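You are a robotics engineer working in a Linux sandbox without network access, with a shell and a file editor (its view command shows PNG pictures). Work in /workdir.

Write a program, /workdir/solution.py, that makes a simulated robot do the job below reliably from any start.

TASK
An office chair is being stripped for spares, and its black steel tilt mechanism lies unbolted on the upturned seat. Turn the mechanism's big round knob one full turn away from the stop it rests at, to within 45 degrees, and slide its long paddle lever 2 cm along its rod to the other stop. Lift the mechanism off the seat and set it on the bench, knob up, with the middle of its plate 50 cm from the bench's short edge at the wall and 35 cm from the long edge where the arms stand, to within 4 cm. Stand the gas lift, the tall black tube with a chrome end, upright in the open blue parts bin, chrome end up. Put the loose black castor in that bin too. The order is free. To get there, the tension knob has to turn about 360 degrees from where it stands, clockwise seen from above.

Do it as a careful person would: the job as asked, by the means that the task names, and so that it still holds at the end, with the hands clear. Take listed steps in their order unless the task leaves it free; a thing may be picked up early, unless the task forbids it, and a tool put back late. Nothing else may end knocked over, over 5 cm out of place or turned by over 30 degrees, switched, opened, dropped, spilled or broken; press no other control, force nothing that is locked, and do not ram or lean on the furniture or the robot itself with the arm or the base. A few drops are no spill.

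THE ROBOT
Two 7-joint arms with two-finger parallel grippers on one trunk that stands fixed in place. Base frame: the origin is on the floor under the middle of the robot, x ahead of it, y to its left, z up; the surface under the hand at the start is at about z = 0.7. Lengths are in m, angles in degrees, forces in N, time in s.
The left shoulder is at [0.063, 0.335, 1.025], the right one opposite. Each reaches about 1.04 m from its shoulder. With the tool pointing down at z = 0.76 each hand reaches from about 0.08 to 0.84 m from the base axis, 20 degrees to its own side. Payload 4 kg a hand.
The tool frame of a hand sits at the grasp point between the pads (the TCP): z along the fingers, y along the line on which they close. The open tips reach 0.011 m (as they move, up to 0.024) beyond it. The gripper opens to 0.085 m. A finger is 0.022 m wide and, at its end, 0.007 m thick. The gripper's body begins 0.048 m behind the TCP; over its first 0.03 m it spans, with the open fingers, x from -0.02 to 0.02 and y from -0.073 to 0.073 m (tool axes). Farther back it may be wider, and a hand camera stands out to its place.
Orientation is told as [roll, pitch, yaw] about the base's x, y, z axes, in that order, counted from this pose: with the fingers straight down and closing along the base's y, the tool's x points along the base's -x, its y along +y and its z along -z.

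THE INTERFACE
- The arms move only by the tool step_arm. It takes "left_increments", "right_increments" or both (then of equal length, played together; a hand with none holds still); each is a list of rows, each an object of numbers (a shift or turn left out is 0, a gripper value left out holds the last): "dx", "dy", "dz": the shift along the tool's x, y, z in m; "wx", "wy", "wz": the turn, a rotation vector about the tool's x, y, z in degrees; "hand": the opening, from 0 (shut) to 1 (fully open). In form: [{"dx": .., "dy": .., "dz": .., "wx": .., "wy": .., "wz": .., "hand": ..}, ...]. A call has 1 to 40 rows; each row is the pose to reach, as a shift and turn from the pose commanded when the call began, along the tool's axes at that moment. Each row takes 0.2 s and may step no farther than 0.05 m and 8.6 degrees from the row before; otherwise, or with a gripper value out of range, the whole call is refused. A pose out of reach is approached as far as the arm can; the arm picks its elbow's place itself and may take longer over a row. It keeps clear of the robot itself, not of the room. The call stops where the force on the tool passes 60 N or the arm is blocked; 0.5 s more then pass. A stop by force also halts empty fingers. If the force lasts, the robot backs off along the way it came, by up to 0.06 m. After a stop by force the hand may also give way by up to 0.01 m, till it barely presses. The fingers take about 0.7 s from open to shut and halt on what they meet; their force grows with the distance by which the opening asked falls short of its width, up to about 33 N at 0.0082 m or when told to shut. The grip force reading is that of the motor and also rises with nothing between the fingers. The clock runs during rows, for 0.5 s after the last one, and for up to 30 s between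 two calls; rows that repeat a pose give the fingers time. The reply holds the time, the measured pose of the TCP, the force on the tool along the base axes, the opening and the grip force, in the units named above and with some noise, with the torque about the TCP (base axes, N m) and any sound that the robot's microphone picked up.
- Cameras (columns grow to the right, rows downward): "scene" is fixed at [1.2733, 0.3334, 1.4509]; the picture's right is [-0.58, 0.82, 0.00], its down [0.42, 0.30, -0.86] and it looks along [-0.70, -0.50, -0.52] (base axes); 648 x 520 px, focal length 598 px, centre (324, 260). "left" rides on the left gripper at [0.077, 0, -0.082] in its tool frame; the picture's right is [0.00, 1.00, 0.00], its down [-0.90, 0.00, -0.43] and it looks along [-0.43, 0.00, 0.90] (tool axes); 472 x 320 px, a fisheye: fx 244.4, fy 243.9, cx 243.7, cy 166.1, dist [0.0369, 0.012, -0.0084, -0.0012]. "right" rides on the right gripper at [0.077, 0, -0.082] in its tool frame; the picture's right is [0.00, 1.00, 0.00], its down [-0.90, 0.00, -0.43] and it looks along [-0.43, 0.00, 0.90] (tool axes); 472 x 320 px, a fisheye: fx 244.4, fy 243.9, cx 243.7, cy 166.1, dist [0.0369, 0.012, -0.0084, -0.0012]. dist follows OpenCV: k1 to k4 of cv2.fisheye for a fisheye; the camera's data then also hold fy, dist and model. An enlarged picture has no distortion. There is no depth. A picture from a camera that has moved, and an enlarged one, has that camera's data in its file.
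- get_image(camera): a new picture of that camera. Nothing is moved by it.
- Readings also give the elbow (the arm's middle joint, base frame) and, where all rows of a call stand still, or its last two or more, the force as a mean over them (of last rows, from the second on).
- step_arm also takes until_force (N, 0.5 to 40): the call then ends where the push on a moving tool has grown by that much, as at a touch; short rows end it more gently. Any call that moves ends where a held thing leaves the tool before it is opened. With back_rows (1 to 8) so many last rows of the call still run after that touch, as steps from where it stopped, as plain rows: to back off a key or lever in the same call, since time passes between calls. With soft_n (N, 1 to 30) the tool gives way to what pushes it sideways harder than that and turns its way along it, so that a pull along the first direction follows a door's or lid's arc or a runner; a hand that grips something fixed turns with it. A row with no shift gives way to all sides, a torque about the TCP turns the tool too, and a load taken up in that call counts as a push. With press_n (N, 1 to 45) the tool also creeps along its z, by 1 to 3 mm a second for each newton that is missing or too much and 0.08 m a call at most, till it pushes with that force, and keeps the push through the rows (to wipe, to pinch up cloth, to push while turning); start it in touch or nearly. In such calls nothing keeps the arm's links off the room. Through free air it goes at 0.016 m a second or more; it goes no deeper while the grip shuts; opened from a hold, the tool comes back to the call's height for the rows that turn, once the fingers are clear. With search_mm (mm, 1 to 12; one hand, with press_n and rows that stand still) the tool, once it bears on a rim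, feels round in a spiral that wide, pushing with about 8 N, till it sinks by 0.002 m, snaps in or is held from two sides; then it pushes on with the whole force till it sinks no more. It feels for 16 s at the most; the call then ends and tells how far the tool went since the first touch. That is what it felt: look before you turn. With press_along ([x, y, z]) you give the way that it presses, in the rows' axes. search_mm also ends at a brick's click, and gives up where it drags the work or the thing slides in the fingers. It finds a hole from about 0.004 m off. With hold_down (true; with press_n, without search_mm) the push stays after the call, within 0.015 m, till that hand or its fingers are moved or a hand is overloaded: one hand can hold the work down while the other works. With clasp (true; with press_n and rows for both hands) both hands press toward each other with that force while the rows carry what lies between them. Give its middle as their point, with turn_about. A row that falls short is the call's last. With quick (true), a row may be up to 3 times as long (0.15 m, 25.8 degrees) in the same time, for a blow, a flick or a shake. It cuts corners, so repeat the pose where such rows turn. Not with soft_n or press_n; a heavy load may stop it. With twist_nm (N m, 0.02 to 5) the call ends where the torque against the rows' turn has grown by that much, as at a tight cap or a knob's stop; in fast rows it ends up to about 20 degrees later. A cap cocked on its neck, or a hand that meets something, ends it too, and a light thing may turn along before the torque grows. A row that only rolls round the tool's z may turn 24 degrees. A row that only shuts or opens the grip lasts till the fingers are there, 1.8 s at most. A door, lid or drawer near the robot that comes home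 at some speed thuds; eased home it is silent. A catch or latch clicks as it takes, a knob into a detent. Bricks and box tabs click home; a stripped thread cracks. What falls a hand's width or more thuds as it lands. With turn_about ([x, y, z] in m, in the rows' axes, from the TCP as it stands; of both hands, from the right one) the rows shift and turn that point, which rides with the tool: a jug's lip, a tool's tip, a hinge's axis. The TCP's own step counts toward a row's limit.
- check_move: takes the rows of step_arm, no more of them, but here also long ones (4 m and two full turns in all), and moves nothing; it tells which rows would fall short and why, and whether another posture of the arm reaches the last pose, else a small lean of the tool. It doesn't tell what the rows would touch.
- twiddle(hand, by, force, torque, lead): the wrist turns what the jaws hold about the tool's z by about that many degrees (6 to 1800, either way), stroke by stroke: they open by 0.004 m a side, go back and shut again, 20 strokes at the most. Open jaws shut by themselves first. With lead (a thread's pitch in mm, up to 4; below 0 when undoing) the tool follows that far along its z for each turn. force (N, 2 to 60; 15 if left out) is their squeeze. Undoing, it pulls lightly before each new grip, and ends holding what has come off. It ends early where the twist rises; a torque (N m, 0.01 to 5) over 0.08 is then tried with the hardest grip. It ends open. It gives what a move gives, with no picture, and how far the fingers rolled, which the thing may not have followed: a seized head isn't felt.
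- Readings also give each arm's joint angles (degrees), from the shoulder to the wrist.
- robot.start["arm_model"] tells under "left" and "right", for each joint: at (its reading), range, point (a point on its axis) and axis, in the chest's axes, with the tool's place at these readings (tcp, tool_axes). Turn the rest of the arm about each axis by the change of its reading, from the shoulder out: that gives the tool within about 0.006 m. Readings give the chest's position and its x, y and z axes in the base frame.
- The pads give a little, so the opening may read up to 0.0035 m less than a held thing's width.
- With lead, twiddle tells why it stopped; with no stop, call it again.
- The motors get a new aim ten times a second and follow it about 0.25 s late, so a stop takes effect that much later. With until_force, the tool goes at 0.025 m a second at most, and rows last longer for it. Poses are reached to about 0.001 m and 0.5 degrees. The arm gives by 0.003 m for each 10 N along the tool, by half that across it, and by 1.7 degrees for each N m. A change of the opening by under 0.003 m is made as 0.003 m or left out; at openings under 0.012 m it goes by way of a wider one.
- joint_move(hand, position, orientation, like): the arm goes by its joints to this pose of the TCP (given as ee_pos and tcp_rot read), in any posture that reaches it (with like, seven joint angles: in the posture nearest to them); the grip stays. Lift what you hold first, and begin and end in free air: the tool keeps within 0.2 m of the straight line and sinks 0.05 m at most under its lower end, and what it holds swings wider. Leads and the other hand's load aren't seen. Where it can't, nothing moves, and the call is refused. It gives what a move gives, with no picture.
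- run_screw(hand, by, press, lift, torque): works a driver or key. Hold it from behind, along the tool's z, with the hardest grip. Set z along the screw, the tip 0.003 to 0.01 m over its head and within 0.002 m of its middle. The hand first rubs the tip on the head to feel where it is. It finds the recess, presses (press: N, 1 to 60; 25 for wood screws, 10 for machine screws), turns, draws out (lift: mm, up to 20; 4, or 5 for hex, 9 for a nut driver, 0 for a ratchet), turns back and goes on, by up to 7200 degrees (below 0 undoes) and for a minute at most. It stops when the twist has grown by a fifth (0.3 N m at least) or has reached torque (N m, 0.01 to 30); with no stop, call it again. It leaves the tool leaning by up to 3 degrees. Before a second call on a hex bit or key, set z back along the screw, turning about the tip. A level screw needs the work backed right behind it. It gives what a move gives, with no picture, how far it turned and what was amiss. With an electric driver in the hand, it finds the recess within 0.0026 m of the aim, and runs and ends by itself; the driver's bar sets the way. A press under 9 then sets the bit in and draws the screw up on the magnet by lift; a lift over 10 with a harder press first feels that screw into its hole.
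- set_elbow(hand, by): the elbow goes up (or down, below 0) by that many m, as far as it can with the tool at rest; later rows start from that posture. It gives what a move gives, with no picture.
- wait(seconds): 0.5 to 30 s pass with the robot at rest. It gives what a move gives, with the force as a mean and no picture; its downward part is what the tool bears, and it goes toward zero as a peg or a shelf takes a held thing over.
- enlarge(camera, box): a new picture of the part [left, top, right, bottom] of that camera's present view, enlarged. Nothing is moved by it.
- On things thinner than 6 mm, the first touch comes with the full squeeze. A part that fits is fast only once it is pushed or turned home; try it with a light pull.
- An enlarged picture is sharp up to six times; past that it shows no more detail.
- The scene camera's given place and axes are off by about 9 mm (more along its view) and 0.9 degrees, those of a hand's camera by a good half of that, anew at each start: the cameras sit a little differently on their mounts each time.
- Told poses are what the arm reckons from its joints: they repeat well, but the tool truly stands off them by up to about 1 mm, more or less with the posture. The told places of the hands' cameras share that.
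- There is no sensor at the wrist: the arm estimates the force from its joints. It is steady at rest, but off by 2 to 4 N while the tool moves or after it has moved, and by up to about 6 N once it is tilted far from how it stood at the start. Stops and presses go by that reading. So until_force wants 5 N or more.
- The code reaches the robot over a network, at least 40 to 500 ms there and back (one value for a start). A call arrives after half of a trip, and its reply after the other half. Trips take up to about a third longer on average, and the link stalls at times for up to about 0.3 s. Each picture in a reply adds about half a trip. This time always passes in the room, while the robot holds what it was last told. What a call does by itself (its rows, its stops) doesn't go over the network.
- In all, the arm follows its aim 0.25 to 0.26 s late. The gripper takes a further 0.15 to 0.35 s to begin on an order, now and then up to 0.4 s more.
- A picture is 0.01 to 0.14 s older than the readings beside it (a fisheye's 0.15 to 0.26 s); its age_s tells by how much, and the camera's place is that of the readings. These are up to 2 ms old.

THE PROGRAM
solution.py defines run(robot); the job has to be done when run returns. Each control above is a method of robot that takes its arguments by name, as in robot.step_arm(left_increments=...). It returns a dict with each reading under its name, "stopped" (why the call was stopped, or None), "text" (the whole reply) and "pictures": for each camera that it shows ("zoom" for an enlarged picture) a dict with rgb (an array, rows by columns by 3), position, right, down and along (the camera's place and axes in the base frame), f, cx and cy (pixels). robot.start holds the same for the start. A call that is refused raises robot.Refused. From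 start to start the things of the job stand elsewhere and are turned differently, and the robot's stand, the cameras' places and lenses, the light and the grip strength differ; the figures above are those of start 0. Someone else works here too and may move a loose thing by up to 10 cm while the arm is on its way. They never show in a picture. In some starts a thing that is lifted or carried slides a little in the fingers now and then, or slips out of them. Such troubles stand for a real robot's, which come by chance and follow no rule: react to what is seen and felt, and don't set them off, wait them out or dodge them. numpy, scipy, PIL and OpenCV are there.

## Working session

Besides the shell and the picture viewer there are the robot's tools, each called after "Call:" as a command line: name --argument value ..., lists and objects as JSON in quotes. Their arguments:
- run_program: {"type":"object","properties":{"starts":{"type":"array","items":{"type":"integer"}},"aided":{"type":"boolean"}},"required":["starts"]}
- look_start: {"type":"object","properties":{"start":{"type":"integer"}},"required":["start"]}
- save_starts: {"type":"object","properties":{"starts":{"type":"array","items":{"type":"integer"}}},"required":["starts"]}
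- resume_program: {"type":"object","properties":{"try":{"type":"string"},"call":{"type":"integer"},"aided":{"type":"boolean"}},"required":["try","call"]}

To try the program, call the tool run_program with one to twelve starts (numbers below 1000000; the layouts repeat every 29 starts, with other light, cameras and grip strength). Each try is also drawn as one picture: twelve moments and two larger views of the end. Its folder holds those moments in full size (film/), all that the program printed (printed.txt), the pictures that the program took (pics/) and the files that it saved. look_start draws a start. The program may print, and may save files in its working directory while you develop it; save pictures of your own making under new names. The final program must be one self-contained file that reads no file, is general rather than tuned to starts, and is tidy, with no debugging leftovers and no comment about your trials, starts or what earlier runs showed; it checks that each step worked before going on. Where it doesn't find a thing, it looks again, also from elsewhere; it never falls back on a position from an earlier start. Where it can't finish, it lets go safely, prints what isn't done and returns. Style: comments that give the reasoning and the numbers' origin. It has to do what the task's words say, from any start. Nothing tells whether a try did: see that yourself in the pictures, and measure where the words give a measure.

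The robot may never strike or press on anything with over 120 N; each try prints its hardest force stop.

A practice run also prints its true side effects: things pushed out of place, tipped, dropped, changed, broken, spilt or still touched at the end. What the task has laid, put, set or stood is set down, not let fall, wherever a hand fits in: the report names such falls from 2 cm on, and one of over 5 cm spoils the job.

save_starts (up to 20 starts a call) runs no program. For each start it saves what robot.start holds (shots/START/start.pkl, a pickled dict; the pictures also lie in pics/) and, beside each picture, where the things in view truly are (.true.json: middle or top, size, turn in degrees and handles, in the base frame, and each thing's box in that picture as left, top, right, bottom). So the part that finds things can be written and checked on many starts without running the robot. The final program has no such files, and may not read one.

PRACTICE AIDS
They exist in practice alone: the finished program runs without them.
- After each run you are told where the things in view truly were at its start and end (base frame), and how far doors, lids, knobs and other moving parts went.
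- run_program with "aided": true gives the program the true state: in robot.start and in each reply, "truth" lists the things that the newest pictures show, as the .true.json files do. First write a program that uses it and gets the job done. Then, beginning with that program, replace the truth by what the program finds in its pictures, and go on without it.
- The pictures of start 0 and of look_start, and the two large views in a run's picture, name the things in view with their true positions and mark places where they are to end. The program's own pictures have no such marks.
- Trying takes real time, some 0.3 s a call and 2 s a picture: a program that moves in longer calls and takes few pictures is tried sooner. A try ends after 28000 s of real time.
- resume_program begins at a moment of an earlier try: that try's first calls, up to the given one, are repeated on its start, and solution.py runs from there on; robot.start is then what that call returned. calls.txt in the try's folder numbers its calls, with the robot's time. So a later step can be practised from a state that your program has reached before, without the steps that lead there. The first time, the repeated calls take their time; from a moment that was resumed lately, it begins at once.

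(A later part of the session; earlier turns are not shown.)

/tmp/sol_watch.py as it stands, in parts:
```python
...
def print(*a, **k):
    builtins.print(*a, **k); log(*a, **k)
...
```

Call:
run_program --starts '[232,233,234,235,236,237,238,239,240,241,242,243]'

```text
start 232: the program ran to its end; ended at 387 s after 144 calls; force stops 0; side effects: none; picture: runs/027_start232/film.png
truly, at the start (base frame, m): tension knob middle [0.874, -0.172, 0.823], turned to 0.0 degrees (shut 0.0, open 720.0); tilt lock lever middle [0.676, -0.262, 0.776], slid to 0.0 (shut 0.0, open 0.02); tilt mechanism middle [0.874, -0.227, 0.792], turned -90.0 degrees; assembly bench top [0.638, 0.15, 0.7], turned -90.0 degrees; spare gas lift middle [0.389, -0.407, 0.872], turned 117.0 degrees; blue parts bin middle [0.376, -0.154, 0.762], turned -84.0 degrees; spare castor middle [0.406, 0.103, 0.727], turned -90.0 degrees; valve button of the spare gas lift middle [0.389, -0.407, 1.049], slid to -0.0 (shut 0.0, open 0.003); spare castor wheel middle [0.438, 0.1, 0.727], turned to 0.0 degrees (shut 0.0, open 360.0)
truly, at the end (base frame, m): tension knob middle [0.554, 0.325, 0.764], turned to 355.6 degrees (shut 0.0, open 720.0); tilt lock lever middle [0.527, 0.089, 0.721], slid to 0.02 (shut 0.0, open 0.02); tilt mechanism middle [0.602, 0.298, 0.733], turned -29.0 degrees; assembly bench top [0.638, 0.15, 0.7], turned -90.0 degrees; spare gas lift middle [0.314, -0.136, 0.876], turned 143.0 degrees; blue parts bin middle [0.376, -0.154, 0.762], turned -84.0 degrees; spare castor middle [0.38, -0.142, 0.731], turned -143.0 degrees; valve button of the spare gas lift middle [0.314, -0.136, 1.052], slid to -0.0 (shut 0.0, open 0.003)
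truly, parts that move: tension knob turns from 0 (shut) to 720 (open) degrees: 0 at the start, 0 to 355.8 on the way, 355.6 at the end; tilt lock lever slides from 0 (shut) to 20 (open) mm: 0 at the start, 0 to 20 on the way, 20 at the end; valve button of the spare gas lift slides from 0 (shut) to 3 (open) mm: -0 at the start, -0 to -0 on the way, -0 at the end; spare castor wheel turns from 0 (shut) to 360 (open) degrees: 0 at the start, -0.1 to 0 on the way, -0.1 at the end
All done.

start 233: the program ran to its end; ended at 587 s after 226 calls; force stops 0; side effects: none; picture: runs/027_start233/film.png
truly, at the start (base frame, m): tension knob middle [0.874, -0.121, 0.823], turned to 0.0 degrees (shut 0.0, open 720.0); tilt lock lever middle [0.676, -0.212, 0.776], slid to 0.0 (shut 0.0, open 0.02); tilt mechanism middle [0.874, -0.177, 0.792], turned -90.0 degrees; assembly bench top [0.638, 0.2, 0.7], turned -90.0 degrees; spare gas lift middle [0.532, -0.324, 0.872], turned 149.0 degrees; blue parts bin middle [0.449, -0.128, 0.762], turned 20.0 degrees; spare castor middle [0.406, 0.153, 0.727], turned -90.0 degrees; valve button of the spare gas lift middle [0.532, -0.324, 1.049], slid to -0.0 (shut 0.0, open 0.003); spare castor wheel middle [0.437, 0.15, 0.727], turned to 0.0 degrees (shut 0.0, open 360.0)
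truly, at the end (base frame, m): tension knob middle [0.559, 0.374, 0.764], turned to 361.6 degrees (shut 0.0, open 720.0); tilt lock lever middle [0.572, 0.138, 0.721], slid to 0.02 (shut 0.0, open 0.02); tilt mechanism middle [0.611, 0.356, 0.733], turned -19.0 degrees; assembly bench top [0.638, 0.2, 0.7], turned -90.0 degrees; spare gas lift middle [0.443, -0.2, 0.876], turned 136.0 degrees; blue parts bin middle [0.449, -0.128, 0.762], turned 20.0 degrees; spare castor middle [0.419, -0.12, 0.731], turned -81.0 degrees; valve button of the spare gas lift middle [0.443, -0.2, 1.052], slid to -0.0 (shut 0.0, open 0.003)
truly, parts that move: tension knob turns from 0 (shut) to 720 (open) degrees: 0 at the start, 0 to 361.6 on the way, 361.6 at the end; tilt lock lever slides from 0 (shut) to 20 (open) mm: 0 at the start, 0 to 20 on the way, 20 at the end; valve button of the spare gas lift slides from 0 (shut) to 3 (open) mm: -0 at the start, -0 to -0 on the way, -0 at the end; spare castor wheel turns from 0 (shut) to 360 (open) degrees: 0 at the start, 0 to 0 on the way, 0 at the end
Trying to set the tilt mechanism at its place on the bench: the left arm stopped short: stopped (left hand): the held thing left the tool; the commanded pose is now the measured one
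Trying to stand the gas lift in the bin: the right arm stopped short: stopped (right hand): the held thing left the tool; the commanded pose is now the measured one
All done.

start 234: the program ran to its end; ended at 498 s after 187 calls; force stops 0; side effects: none; picture: runs/027_start234/film.png
truly, at the start (base frame, m): tension knob middle [0.924, -0.122, 0.823], turned to 0.0 degrees (shut 0.0, open 720.0); tilt lock lever middle [0.726, -0.212, 0.776], slid to 0.0 (shut 0.0, open 0.02); tilt mechanism middle [0.924, -0.177, 0.792], turned -90.0 degrees; assembly bench top [0.688, 0.2, 0.7], turned -90.0 degrees; spare gas lift middle [0.574, -0.327, 0.872], turned -57.0 degrees; blue parts bin middle [0.438, -0.141, 0.762], turned -118.0 degrees; spare castor middle [0.456, 0.153, 0.727], turned -90.0 degrees; valve button of the spare gas lift middle [0.574, -0.327, 1.049], slid to -0.0 (shut 0.0, open 0.003); spare castor wheel middle [0.488, 0.15, 0.727], turned to 0.0 degrees (shut 0.0, open 360.0)
truly, at the end (base frame, m): tension knob middle [0.632, 0.393, 0.764], turned to 362.1 degrees (shut 0.0, open 720.0); tilt lock lever middle [0.5, 0.197, 0.721], slid to 0.02 (shut 0.0, open 0.02); tilt mechanism middle [0.663, 0.347, 0.733], turned -57.0 degrees; assembly bench top [0.688, 0.2, 0.7], turned -90.0 degrees; spare gas lift middle [0.391, -0.098, 0.876], turned -65.0 degrees; blue parts bin middle [0.438, -0.141, 0.762], turned -118.0 degrees; spare castor middle [0.448, -0.136, 0.731], turned -177.0 degrees; valve button of the spare gas lift middle [0.391, -0.098, 1.052], slid to -0.0 (shut 0.0, open 0.003)
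truly, parts that move: tension knob turns from 0 (shut) to 720 (open) degrees: 0 at the start, 0 to 362.1 on the way, 362.1 at the end; tilt lock lever slides from 0 (shut) to 20 (open) mm: 0 at the start, 0 to 20 on the way, 20 at the end; valve button of the spare gas lift slides from 0 (shut) to 3 (open) mm: -0 at the start, -0 to -0 on the way, -0 at the end; spare castor wheel turns from 0 (shut) to 360 (open) degrees: 0 at the start, -0.4 to 0 on the way, -0.4 at the end
All done.

start 235: the program ran to its end; ended at 579 s after 195 calls; force stops 0; side effects: none; picture: runs/027_start235/film.png
truly, at the start (base frame, m): tension knob middle [0.874, -0.171, 0.823], turned to 0.0 degrees (shut 0.0, open 720.0); tilt lock lever middle [0.676, -0.262, 0.776], slid to 0.0 (shut 0.0, open 0.02); tilt mechanism middle [0.874, -0.227, 0.792], turned -90.0 degrees; assembly bench top [0.638, 0.15, 0.7], turned -90.0 degrees; spare gas lift middle [0.523, -0.448, 0.872], turned -172.0 degrees; blue parts bin middle [0.429, -0.129, 0.762], turned -113.0 degrees; spare castor middle [0.406, 0.103, 0.727], turned -90.0 degrees; valve button of the spare gas lift middle [0.523, -0.448, 1.049], slid to -0.0 (shut 0.0, open 0.003)
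truly, at the end (base frame, m): tension knob middle [0.557, 0.322, 0.764], turned to 353.6 degrees (shut 0.0, open 720.0); tilt lock lever middle [0.543, 0.085, 0.721], slid to 0.02 (shut 0.0, open 0.02); tilt mechanism middle [0.607, 0.298, 0.733], turned -26.0 degrees; assembly bench top [0.638, 0.15, 0.7], turned -90.0 degrees; spare gas lift middle [0.367, -0.129, 0.876], turned -126.0 degrees; blue parts bin middle [0.429, -0.129, 0.762], turned -113.0 degrees; spare castor middle [0.441, -0.117, 0.731], turned -173.0 degrees; valve button of the spare gas lift middle [0.367, -0.129, 1.052], slid to -0.0 (shut 0.0, open 0.003)
truly, parts that move: tension knob turns from 0 (shut) to 720 (open) degrees: 0 at the start, 0 to 353.6 on the way, 353.6 at the end; tilt lock lever slides from 0 (shut) to 20 (open) mm: 0 at the start, 0 to 20 on the way, 20 at the end; valve button of the spare gas lift slides from 0 (shut) to 3 (open) mm: -0 at the start, -0 to -0 on the way, -0 at the end; spare castor wheel turns from 0 (shut) to 360 (open) degrees: 0 at the start, 0 to 0 on the way, 0 at the end
Trying to stand the gas lift in the bin: the right arm stopped short: stopped (right hand): the held thing left the tool; the commanded pose is now the measured one
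Trying to stand the gas lift in the bin: the right arm stopped short: stopped (right hand): the held thing left the tool; the commanded pose is now the measured one
All done.

start 236: the program ran to its end; ended at 451 s after 154 calls; force stops 0; side effects: none; picture: runs/027_start236/film.png
truly, at the start (base frame, m): tension knob middle [0.924, -0.171, 0.823], turned to 0.0 degrees (shut 0.0, open 720.0); tilt lock lever middle [0.726, -0.262, 0.776], slid to 0.0 (shut 0.0, open 0.02); tilt mechanism middle [0.924, -0.227, 0.792], turned -90.0 degrees; assembly bench top [0.688, 0.15, 0.7], turned -90.0 degrees; spare gas lift middle [0.505, -0.453, 0.872], turned -38.0 degrees; blue parts bin middle [0.4, -0.265, 0.762], turned -98.0 degrees; spare castor middle [0.456, 0.103, 0.727], turned -90.0 degrees; valve button of the spare gas lift middle [0.505, -0.453, 1.049], slid to -0.0 (shut 0.0, open 0.003)
truly, at the end (base frame, m): tension knob middle [0.609, 0.337, 0.764], turned to 360.6 degrees (shut 0.0, open 720.0); tilt lock lever middle [0.561, 0.105, 0.721], slid to 0.02 (shut 0.0, open 0.02); tilt mechanism middle [0.655, 0.306, 0.733], turned -34.0 degrees; assembly bench top [0.688, 0.15, 0.7], turned -90.0 degrees; spare gas lift middle [0.349, -0.242, 0.876], turned -27.0 degrees; blue parts bin middle [0.4, -0.265, 0.762], turned -98.0 degrees; spare castor middle [0.413, -0.286, 0.731], turned -18.0 degrees; valve button of the spare gas lift middle [0.349, -0.242, 1.052], slid to -0.0 (shut 0.0, open 0.003)
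truly, parts that move: tension knob turns from 0 (shut) to 720 (open) degrees: 0 at the start, 0 to 360.6 on the way, 360.6 at the end; tilt lock lever slides from 0 (shut) to 20 (open) mm: 0 at the start, 0 to 20 on the way, 20 at the end; valve button of the spare gas lift slides from 0 (shut) to 3 (open) mm: -0 at the start, -0 to -0 on the way, -0 at the end; spare castor wheel turns from 0 (shut) to 360 (open) degrees: 0 at the start, -0.8 to 0 on the way, -0.6 at the end
All done.

start 237: the program ran to its end; ended at 831 s after 290 calls; force stops 0; side effects: none; picture: runs/027_start237/film.png
truly, at the start (base frame, m): tension knob middle [0.874, -0.122, 0.823], turned to 0.0 degrees (shut 0.0, open 720.0); tilt lock lever middle [0.676, -0.212, 0.776], slid to 0.0 (shut 0.0, open 0.02); tilt mechanism middle [0.874, -0.177, 0.792], turned -90.0 degrees; assembly bench top [0.638, 0.2, 0.7], turned -90.0 degrees; spare gas lift middle [0.515, -0.281, 0.872], turned 127.0 degrees; blue parts bin middle [0.443, -0.122, 0.762], turned -96.0 degrees; spare castor middle [0.406, 0.153, 0.727], turned -90.0 degrees; spare castor wheel middle [0.438, 0.15, 0.727], turned to 0.0 degrees (shut 0.0, open 360.0)
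truly, at the end (base frame, m): tension knob middle [0.581, 0.393, 0.764], turned to 369.7 degrees (shut 0.0, open 720.0); tilt lock lever middle [0.444, 0.2, 0.721], slid to 0.02 (shut 0.0, open 0.02); tilt mechanism middle [0.61, 0.347, 0.733], turned -58.0 degrees; assembly bench top [0.638, 0.2, 0.7], turned -90.0 degrees; spare gas lift middle [0.39, -0.092, 0.876], turned 124.0 degrees; blue parts bin middle [0.443, -0.122, 0.762], turned -96.0 degrees; spare castor middle [0.454, -0.108, 0.731], turned -155.0 degrees; valve button of the spare gas lift middle [0.39, -0.092, 1.052], slid to -0.0 (shut 0.0, open 0.003)
truly, parts that move: tension knob turns from 0 (shut) to 720 (open) degrees: 0 at the start, 0 to 369.7 on the way, 369.7 at the end; tilt lock lever slides from 0 (shut) to 20 (open) mm: 0 at the start, 0 to 20 on the way, 20 at the end; spare castor wheel turns from 0 (shut) to 360 (open) degrees: 0 at the start, -0.4 to 0 on the way, -0.4 at the end; valve button of the spare gas lift slides from 0 (shut) to 3 (open) mm: -0 at the start, -0 to -0 on the way, -0 at the end
Trying to set the tilt mechanism at its place on the bench: the right arm stopped short: stopped (right hand): the held thing left the tool; the commanded pose is now the measured one
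Trying to set the tilt mechanism at its place on the bench: joint_move was refused: it found no way there; nothing moved
Trying to set the tilt mechanism at its place on the bench: the left arm stopped short: stopped (left hand): the held thing left the tool; the commanded pose is now the measured one
Trying to stand the gas lift in the bin: the right arm stopped short: stopped (right hand): the held thing left the tool; the commanded pose is now the measured one
All done.

start 238: the program ran to its end; ended at 375 s after 155 calls; force stops 0; side effects: none; picture: runs/027_start238/film.png
truly, at the start (base frame, m): tension knob middle [0.824, -0.172, 0.823], turned to 0.0 degrees (shut 0.0, open 720.0); tilt lock lever middle [0.626, -0.262, 0.776], slid to 0.0 (shut 0.0, open 0.02); tilt mechanism middle [0.824, -0.227, 0.792], turned -90.0 degrees; assembly bench top [0.588, 0.15, 0.7], turned -90.0 degrees; spare gas lift middle [0.324, -0.343, 0.872], turned -95.0 degrees; blue parts bin middle [0.38, -0.084, 0.762], turned 180.0 degrees; spare castor middle [0.356, 0.103, 0.727], turned -90.0 degrees; valve button of the spare gas lift middle [0.324, -0.343, 1.049], slid to -0.0 (shut 0.0, open 0.003); spare castor wheel middle [0.388, 0.1, 0.727], turned to 0.0 degrees (shut 0.0, open 360.0); armrest screw middle [0.647, -0.267, 0.75], turned -62.0 degrees
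truly, at the end (base frame, m): tension knob middle [0.501, 0.316, 0.764], turned to 359.4 degrees (shut 0.0, open 720.0); tilt lock lever middle [0.557, 0.086, 0.721], slid to 0.02 (shut 0.0, open 0.02); tilt mechanism middle [0.556, 0.307, 0.733], turned -9.0 degrees; assembly bench top [0.588, 0.15, 0.7], turned -90.0 degrees; spare gas lift middle [0.366, -0.037, 0.876], turned -86.0 degrees; blue parts bin middle [0.38, -0.084, 0.762], turned 180.0 degrees; spare castor middle [0.387, -0.135, 0.731], turned -21.0 degrees; valve button of the spare gas lift middle [0.366, -0.037, 1.052], slid to -0.0 (shut 0.0, open 0.003)
truly, parts that move: tension knob turns from 0 (shut) to 720 (open) degrees: 0 at the start, 0 to 359.4 on the way, 359.4 at the end; tilt lock lever slides from 0 (shut) to 20 (open) mm: 0 at the start, 0 to 20 on the way, 20 at the end; valve button of the spare gas lift slides from 0 (shut) to 3 (open) mm: -0 at the start, -0 to -0 on the way, -0 at the end; spare castor wheel turns from 0 (shut) to 360 (open) degrees: 0 at the start, 0 to 2.6 on the way, 2.2 at the end
All done.

start 239: the program ran to its end; ended at 467 s after 179 calls; force stops 0; side effects: none; picture: runs/027_start239/film.png
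truly, at the start (base frame, m): tension knob middle [0.874, -0.122, 0.823], turned to 0.0 degrees (shut 0.0, open 720.0); tilt lock lever middle [0.676, -0.212, 0.776], slid to 0.0 (shut 0.0, open 0.02); tilt mechanism middle [0.874, -0.177, 0.792], turned -90.0 degrees; assembly bench top [0.638, 0.2, 0.7], turned -90.0 degrees; spare gas lift middle [0.332, -0.394, 0.872], turned -75.0 degrees; blue parts bin middle [0.448, -0.108, 0.762], turned -158.0 degrees; spare castor middle [0.406, 0.153, 0.727], turned -90.0 degrees; valve button of the spare gas lift middle [0.332, -0.394, 1.049], slid to -0.0 (shut 0.0, open 0.003); spare castor wheel middle [0.438, 0.15, 0.727], turned to 0.0 degrees (shut 0.0, open 360.0)
truly, at the end (base frame, m): tension knob middle [0.56, 0.379, 0.764], turned to 356.9 degrees (shut 0.0, open 720.0); tilt lock lever middle [0.561, 0.142, 0.721], slid to 0.02 (shut 0.0, open 0.02); tilt mechanism middle [0.611, 0.358, 0.733], turned -22.0 degrees; assembly bench top [0.638, 0.2, 0.7], turned -90.0 degrees; spare gas lift middle [0.479, -0.16, 0.876], turned -83.0 degrees; blue parts bin middle [0.448, -0.108, 0.762], turned -158.0 degrees; spare castor middle [0.426, -0.098, 0.731], turned -76.0 degrees; valve button of the spare gas lift middle [0.479, -0.16, 1.052], slid to -0.0 (shut 0.0, open 0.003)
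truly, parts that move: tension knob turns from 0 (shut) to 720 (open) degrees: 0 at the start, 0 to 357 on the way, 356.9 at the end; tilt lock lever slides from 0 (shut) to 20 (open) mm: 0 at the start, 0 to 20 on the way, 20 at the end; valve button of the spare gas lift slides from 0 (shut) to 3 (open) mm: -0 at the start, -0 to -0 on the way, -0 at the end; spare castor wheel turns from 0 (shut) to 360 (open) degrees: 0 at the start, -1.7 to 0 on the way, -1.7 at the end
All done.

start 240: the program ran to its end; ended at 426 s after 178 calls; force stops 0; side effects: none; picture: runs/027_start240/film.png
truly, at the start (base frame, m): tension knob middle [0.874, -0.121, 0.823], turned to 0.0 degrees (shut 0.0, open 720.0); tilt lock lever middle [0.676, -0.212, 0.776], slid to 0.0 (shut 0.0, open 0.02); tilt mechanism middle [0.874, -0.177, 0.792], turned -90.0 degrees; assembly bench top [0.637, 0.2, 0.7], turned -90.0 degrees; spare gas lift middle [0.438, -0.299, 0.872], turned 168.0 degrees; blue parts bin middle [0.372, -0.085, 0.762], turned -57.0 degrees; spare castor middle [0.406, 0.153, 0.727], turned -90.0 degrees; spare castor wheel middle [0.437, 0.15, 0.727], turned to 0.0 degrees (shut 0.0, open 360.0)
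truly, at the end (base frame, m): tension knob middle [0.583, 0.393, 0.764], turned to 362.1 degrees (shut 0.0, open 720.0); tilt lock lever middle [0.453, 0.194, 0.721], slid to 0.02 (shut 0.0, open 0.02); tilt mechanism middle [0.614, 0.347, 0.733], turned -56.0 degrees; assembly bench top [0.637, 0.2, 0.7], turned -90.0 degrees; spare gas lift middle [0.336, -0.137, 0.876], turned 163.0 degrees; blue parts bin middle [0.372, -0.085, 0.762], turned -57.0 degrees; spare castor middle [0.37, -0.066, 0.731], turned -112.0 degrees; valve button of the spare gas lift middle [0.336, -0.137, 1.052], slid to -0.0 (shut 0.0, open 0.003)
truly, parts that move: tension knob turns from 0 (shut) to 720 (open) degrees: 0 at the start, 0 to 362.1 on the way, 362.1 at the end; tilt lock lever slides from 0 (shut) to 20 (open) mm: 0 at the start, 0 to 20 on the way, 20 at the end; spare castor wheel turns from 0 (shut) to 360 (open) degrees: 0 at the start, -0.7 to 0 on the way, -0.7 at the end; valve button of the spare gas lift slides from 0 (shut) to 3 (open) mm: -0 at the start, -0 to -0 on the way, -0 at the end
All done.

start 241: the program ran to its end; ended at 380 s after 154 calls; force stops 0; side effects: none; picture: runs/027_start241/film.png
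truly, at the start (base frame, m): tension knob middle [0.824, -0.172, 0.823], turned to 0.0 degrees (shut 0.0, open 720.0); tilt lock lever middle [0.626, -0.262, 0.776], slid to 0.0 (shut 0.0, open 0.02); tilt mechanism middle [0.824, -0.227, 0.792], turned -90.0 degrees; assembly bench top [0.588, 0.15, 0.7], turned -90.0 degrees; spare gas lift middle [0.456, -0.312, 0.872], turned -90.0 degrees; blue parts bin middle [0.285, -0.274, 0.762], turned 2.0 degrees; spare castor middle [0.356, 0.103, 0.727], turned -90.0 degrees; valve button of the spare gas lift middle [0.456, -0.312, 1.049], slid to -0.0 (shut 0.0, open 0.003)
truly, at the end (base frame, m): tension knob middle [0.51, 0.313, 0.764], turned to 358.7 degrees (shut 0.0, open 720.0); tilt lock lever middle [0.535, 0.077, 0.721], slid to 0.02 (shut 0.0, open 0.02); tilt mechanism middle [0.563, 0.297, 0.733], turned -17.0 degrees; assembly bench top [0.588, 0.15, 0.7], turned -90.0 degrees; spare gas lift middle [0.27, -0.331, 0.876], turned -98.0 degrees; blue parts bin middle [0.285, -0.274, 0.762], turned 2.0 degrees; spare castor middle [0.261, -0.253, 0.731], turned -96.0 degrees; valve button of the spare gas lift middle [0.27, -0.331, 1.052], slid to -0.0 (shut 0.0, open 0.003)
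truly, parts that move: tension knob turns from 0 (shut) to 720 (open) degrees: 0 at the start, 0 to 358.7 on the way, 358.7 at the end; tilt lock lever slides from 0 (shut) to 20 (open) mm: 0 at the start, 0 to 20 on the way, 20 at the end; valve button of the spare gas lift slides from 0 (shut) to 3 (open) mm: -0 at the start, -0 to -0 on the way, -0 at the end; spare castor wheel turns from 0 (shut) to 360 (open) degrees: 0 at the start, -0.8 to 0 on the way, -0.8 at the end
All done.

start 242: the program ran to its end; ended at 650 s after 226 calls; force stops 0; side effects: none; picture: runs/027_start242/film.png
truly, at the start (base frame, m): tension knob middle [0.874, -0.121, 0.823], turned to 0.0 degrees (shut 0.0, open 720.0); tilt lock lever middle [0.676, -0.212, 0.776], slid to 0.0 (shut 0.0, open 0.02); tilt mechanism middle [0.874, -0.177, 0.792], turned -90.0 degrees; assembly bench top [0.638, 0.2, 0.7], turned -90.0 degrees; spare gas lift middle [0.485, -0.368, 0.872], turned -95.0 degrees; blue parts bin middle [0.441, -0.152, 0.762], turned 154.0 degrees; spare castor middle [0.406, 0.153, 0.727], turned -90.0 degrees; valve button of the spare gas lift middle [0.485, -0.368, 1.049], slid to -0.0 (shut 0.0, open 0.003)
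truly, at the end (base frame, m): tension knob middle [0.577, 0.393, 0.764], turned to 367.4 degrees (shut 0.0, open 720.0); tilt lock lever middle [0.435, 0.204, 0.721], slid to 0.02 (shut 0.0, open 0.02); tilt mechanism middle [0.605, 0.346, 0.733], turned -59.0 degrees; assembly bench top [0.638, 0.2, 0.7], turned -90.0 degrees; spare gas lift middle [0.432, -0.222, 0.876], turned -92.0 degrees; blue parts bin middle [0.441, -0.152, 0.762], turned 154.0 degrees; spare castor middle [0.43, -0.137, 0.731], turned -108.0 degrees; valve button of the spare gas lift middle [0.432, -0.222, 1.052], slid to -0.0 (shut 0.0, open 0.003)
truly, parts that move: tension knob turns from 0 (shut) to 720 (open) degrees: 0 at the start, 0 to 367.4 on the way, 367.4 at the end; tilt lock lever slides from 0 (shut) to 20 (open) mm: 0 at the start, 0 to 20 on the way, 20 at the end; valve button of the spare gas lift slides from 0 (shut) to 3 (open) mm: -0 at the start, -0 to -0 on the way, -0 at the end; spare castor wheel turns from 0 (shut) to 360 (open) degrees: 0 at the start, 0 to 0.5 on the way, 0.5 at the end
Trying to set the tilt mechanism at its place on the bench: what the right hand holds is sliding out
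Trying to set the tilt mechanism at its place on the bench: the left arm stopped short: stopped (left hand): the held thing left the tool; the commanded pose is now the measured one
All done.

start 243: the program ran to its end; ended at 507 s after 182 calls; force stops 0; side effects: none; picture: runs/027_start243/film.png
truly, at the start (base frame, m): tension knob middle [0.874, -0.122, 0.823], turned to 0.0 degrees (shut 0.0, open 720.0); tilt lock lever middle [0.676, -0.212, 0.776], slid to 0.0 (shut 0.0, open 0.02); tilt mechanism middle [0.874, -0.177, 0.792], turned -90.0 degrees; assembly bench top [0.638, 0.2, 0.7], turned -90.0 degrees; spare gas lift middle [0.308, -0.366, 0.872], turned -149.0 degrees; blue parts bin middle [0.425, -0.221, 0.762], turned -81.0 degrees; spare castor middle [0.406, 0.153, 0.727], turned -90.0 degrees; valve button of the spare gas lift middle [0.308, -0.366, 1.049], slid to -0.0 (shut 0.0, open 0.003); spare castor wheel middle [0.438, 0.15, 0.727], turned to 0.0 degrees (shut 0.0, open 360.0)
truly, at the end (base frame, m): tension knob middle [0.581, 0.392, 0.764], turned to 360.9 degrees (shut 0.0, open 720.0); tilt lock lever middle [0.455, 0.192, 0.721], slid to 0.02 (shut 0.0, open 0.02); tilt mechanism middle [0.613, 0.348, 0.733], turned -55.0 degrees; assembly bench top [0.638, 0.2, 0.7], turned -90.0 degrees; spare gas lift middle [0.363, -0.224, 0.876], turned -140.0 degrees; blue parts bin middle [0.425, -0.221, 0.762], turned -81.0 degrees; spare castor middle [0.451, -0.186, 0.731], turned -179.0 degrees; valve button of the spare gas lift middle [0.363, -0.224, 1.052], slid to -0.0 (shut 0.0, open 0.003)
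truly, parts that move: tension knob turns from 0 (shut) to 720 (open) degrees: 0 at the start, 0 to 360.9 on the way, 360.9 at the end; tilt lock lever slides from 0 (shut) to 20 (open) mm: 0 at the start, 0 to 20 on the way, 20 at the end; valve button of the spare gas lift slides from 0 (shut) to 3 (open) mm: -0 at the start, -0 to -0 on the way, -0 at the end; spare castor wheel turns from 0 (shut) to 360 (open) degrees: 0 at the start, -2.2 to 0 on the way, -2.2 at the end
All done.
```

```bash
cd /workdir; python3 - <<'E'
import numpy as np
D={232:((.638,.15),(.602,.298),(.376,-.154,-84),(.314,-.136),(.38,-.142)),233:((.638,.2),(.611,.356),(.449,-.128,20),(.443,-.2),(.419,-.12)),
234:((.688,.2),(.663,.347),(.438,-.141,-118),(.391,-.098),(.448,-.136)),235:((.638,.15),(.607,.298),(.429,-.129,-113),(.367,-.129),(.441,-.117)),
236:((.688,.15),(.655,.306),(.4,-.265,-98),(.349,-.242),(.413,-.286)),237:((.638,.2),(.61,.347),(.443,-.122,-96),(.39,-.092),(.454,-.108)),
238:((.588,.15),(.556,.307),(.38,-.084,180),(.366,-.037),(.387,-.135)),239:((.638,.2),(.611,.358),(.448,-.108,-158),(.479,-.16),(.426,-.098)),
240:((.637,.2),(.614,.347),(.372,-.085,-57),(.336,-.137),(.37,-.066)),241:((.588,.15),(.563,.297),(.285,-.274,2),(.27,-.331),(.261,-.253)),
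242:((.638,.2),(.605,.346),(.441,-.152,154),(.432,-.222),(.43,-.137)),243:((.638,.2),(.613,.348),(.425,-.221,-81),(.363,-.224),(.451,-.186))}
for n,(b,m,B,g,c) in D.items():
    a=np.radians(B[2]-90); R=np.array([[np.cos(a),np.sin(a)],[-np.sin(a),np.cos(a)]])
    print(n,'miss %.0f mm'%(1000*np.hypot(*(np.array(m)-b-[-.04,.15]))),'gas',(R@(np.array(g)-B[:2])).round(3),'castor',(R@(np.array(c)-B[:2])).round(3))
E
cmp solution.py /tmp/final_c.py && cmp solution.py runs/027_start243/solution.py && echo same; grep -n -i -B2 -A2 "refus" runs/027_start237/calls.txt | cut -c1-160; tail -26 solution.py
```

```text
232 miss 4 mm gas [ 0.06  -0.024] castor [-0.005 -0.012]
233 miss 14 mm gas [ 0.066 -0.03 ] castor [-0.018 -0.025]
234 miss 15 mm gas [ 0.062 -0.016] castor [-0.006 -0.009]
235 miss 9 mm gas [0.057 0.024] castor [-0.006 -0.016]
236 miss 9 mm gas [ 0.054 -0.016] castor [-0.016  0.019]
237 miss 12 mm gas [ 0.056 -0.024] castor [-0.009 -0.015]
238 miss 11 mm gas [0.047 0.014] castor [-0.051 -0.007]
239 miss 15 mm gas [-0.06  -0.009] castor [0.018 0.017]
240 miss 17 mm gas [0.059 0.024] castor [-0.009 -0.017]
241 miss 15 mm gas [ 0.056 -0.017] castor [-0.022 -0.023]
242 miss 8 mm gas [-0.067 -0.023] castor [0.009 0.016]
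243 miss 15 mm gas [ 0.062 -0.007] castor [-0.031 -0.031]
same


def run(robot):
    """Do the first step that isn't done, look at the result, and so on till none is left."""
    job = Job(robot)
    steps = [Step("put the castor in the bin", partial(job.in_bin, CASTOR), job.bin_castor),
             Step("set the tilt mechanism at its place on the bench", job.mechanism_placed, job.move_mechanism),
             Step("slide the lever to its other stop", job.lever_slid, job.slide_lever),
             Step("turn the knob by one turn", job.knob_done, job.turn_knob),
             Step("stand the gas lift in the bin", partial(job.in_bin, GAS_LIFT), job.bin_gas_lift)]
    tried, put_off = [], []
    while True:
        job.take_stock()
        undone = [step for step in steps if not step.done()]
        step = next((step for step in undone if tried.count(step) < TRIES and step not in put_off), None)
        if step is None:
            break
        tried.append(step)
        try:
            step.do()
            put_off = []
        except Trouble as trouble:
            print(f"Trying to {step.words}: {trouble}")
            # A new look may show a way, so a step is put off only from the second failure on.
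            put_off += [step] * (isinstance(trouble, NoWay) and tried.count(step) > 1)
    print("Not done: " + "; ".join(step.words for step in undone) if undone else "All done.")
```

View /workdir/runs/027_start237/film.png

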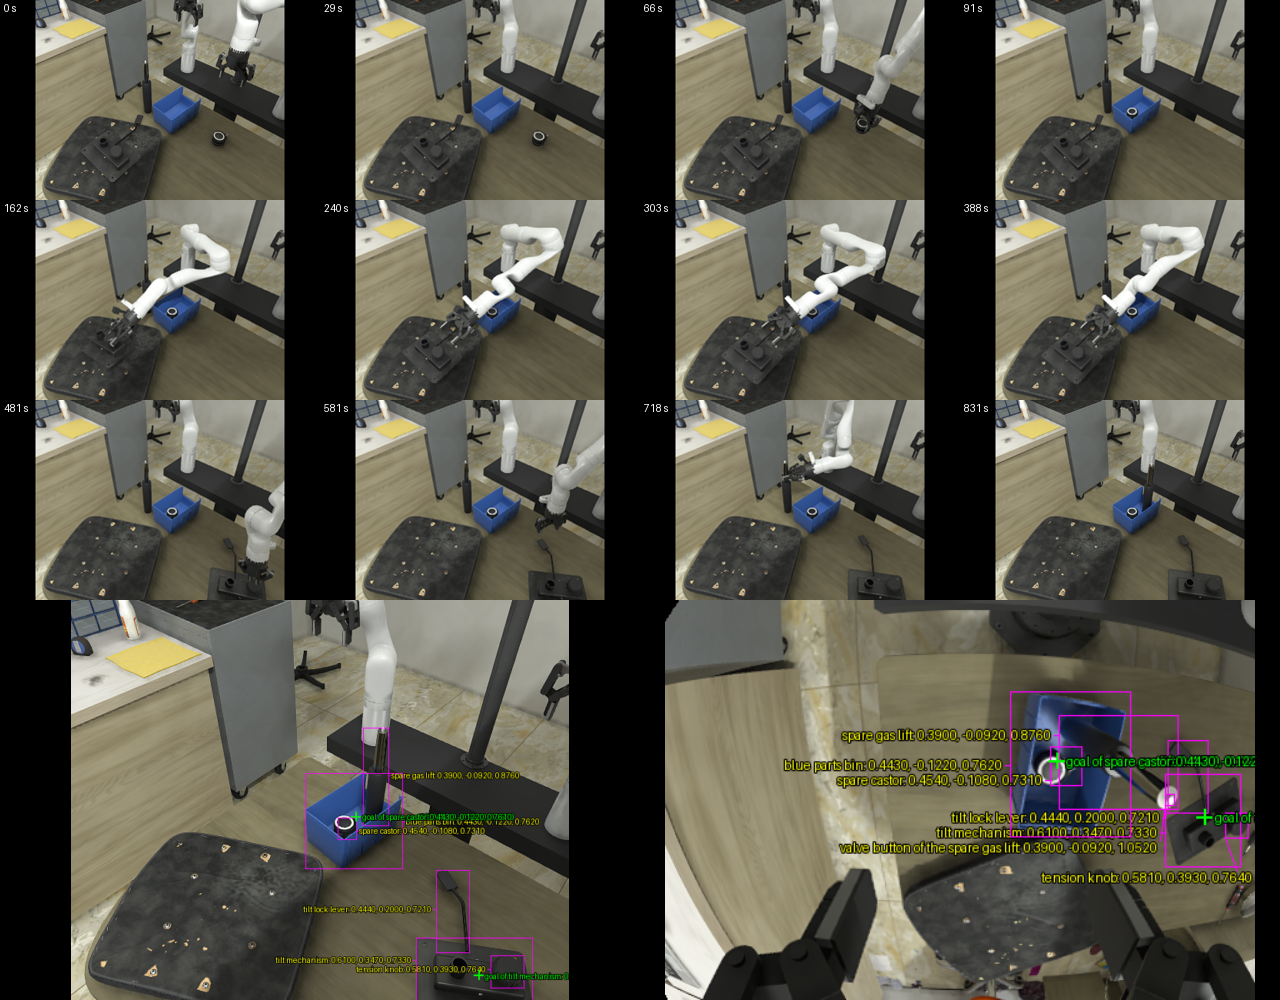

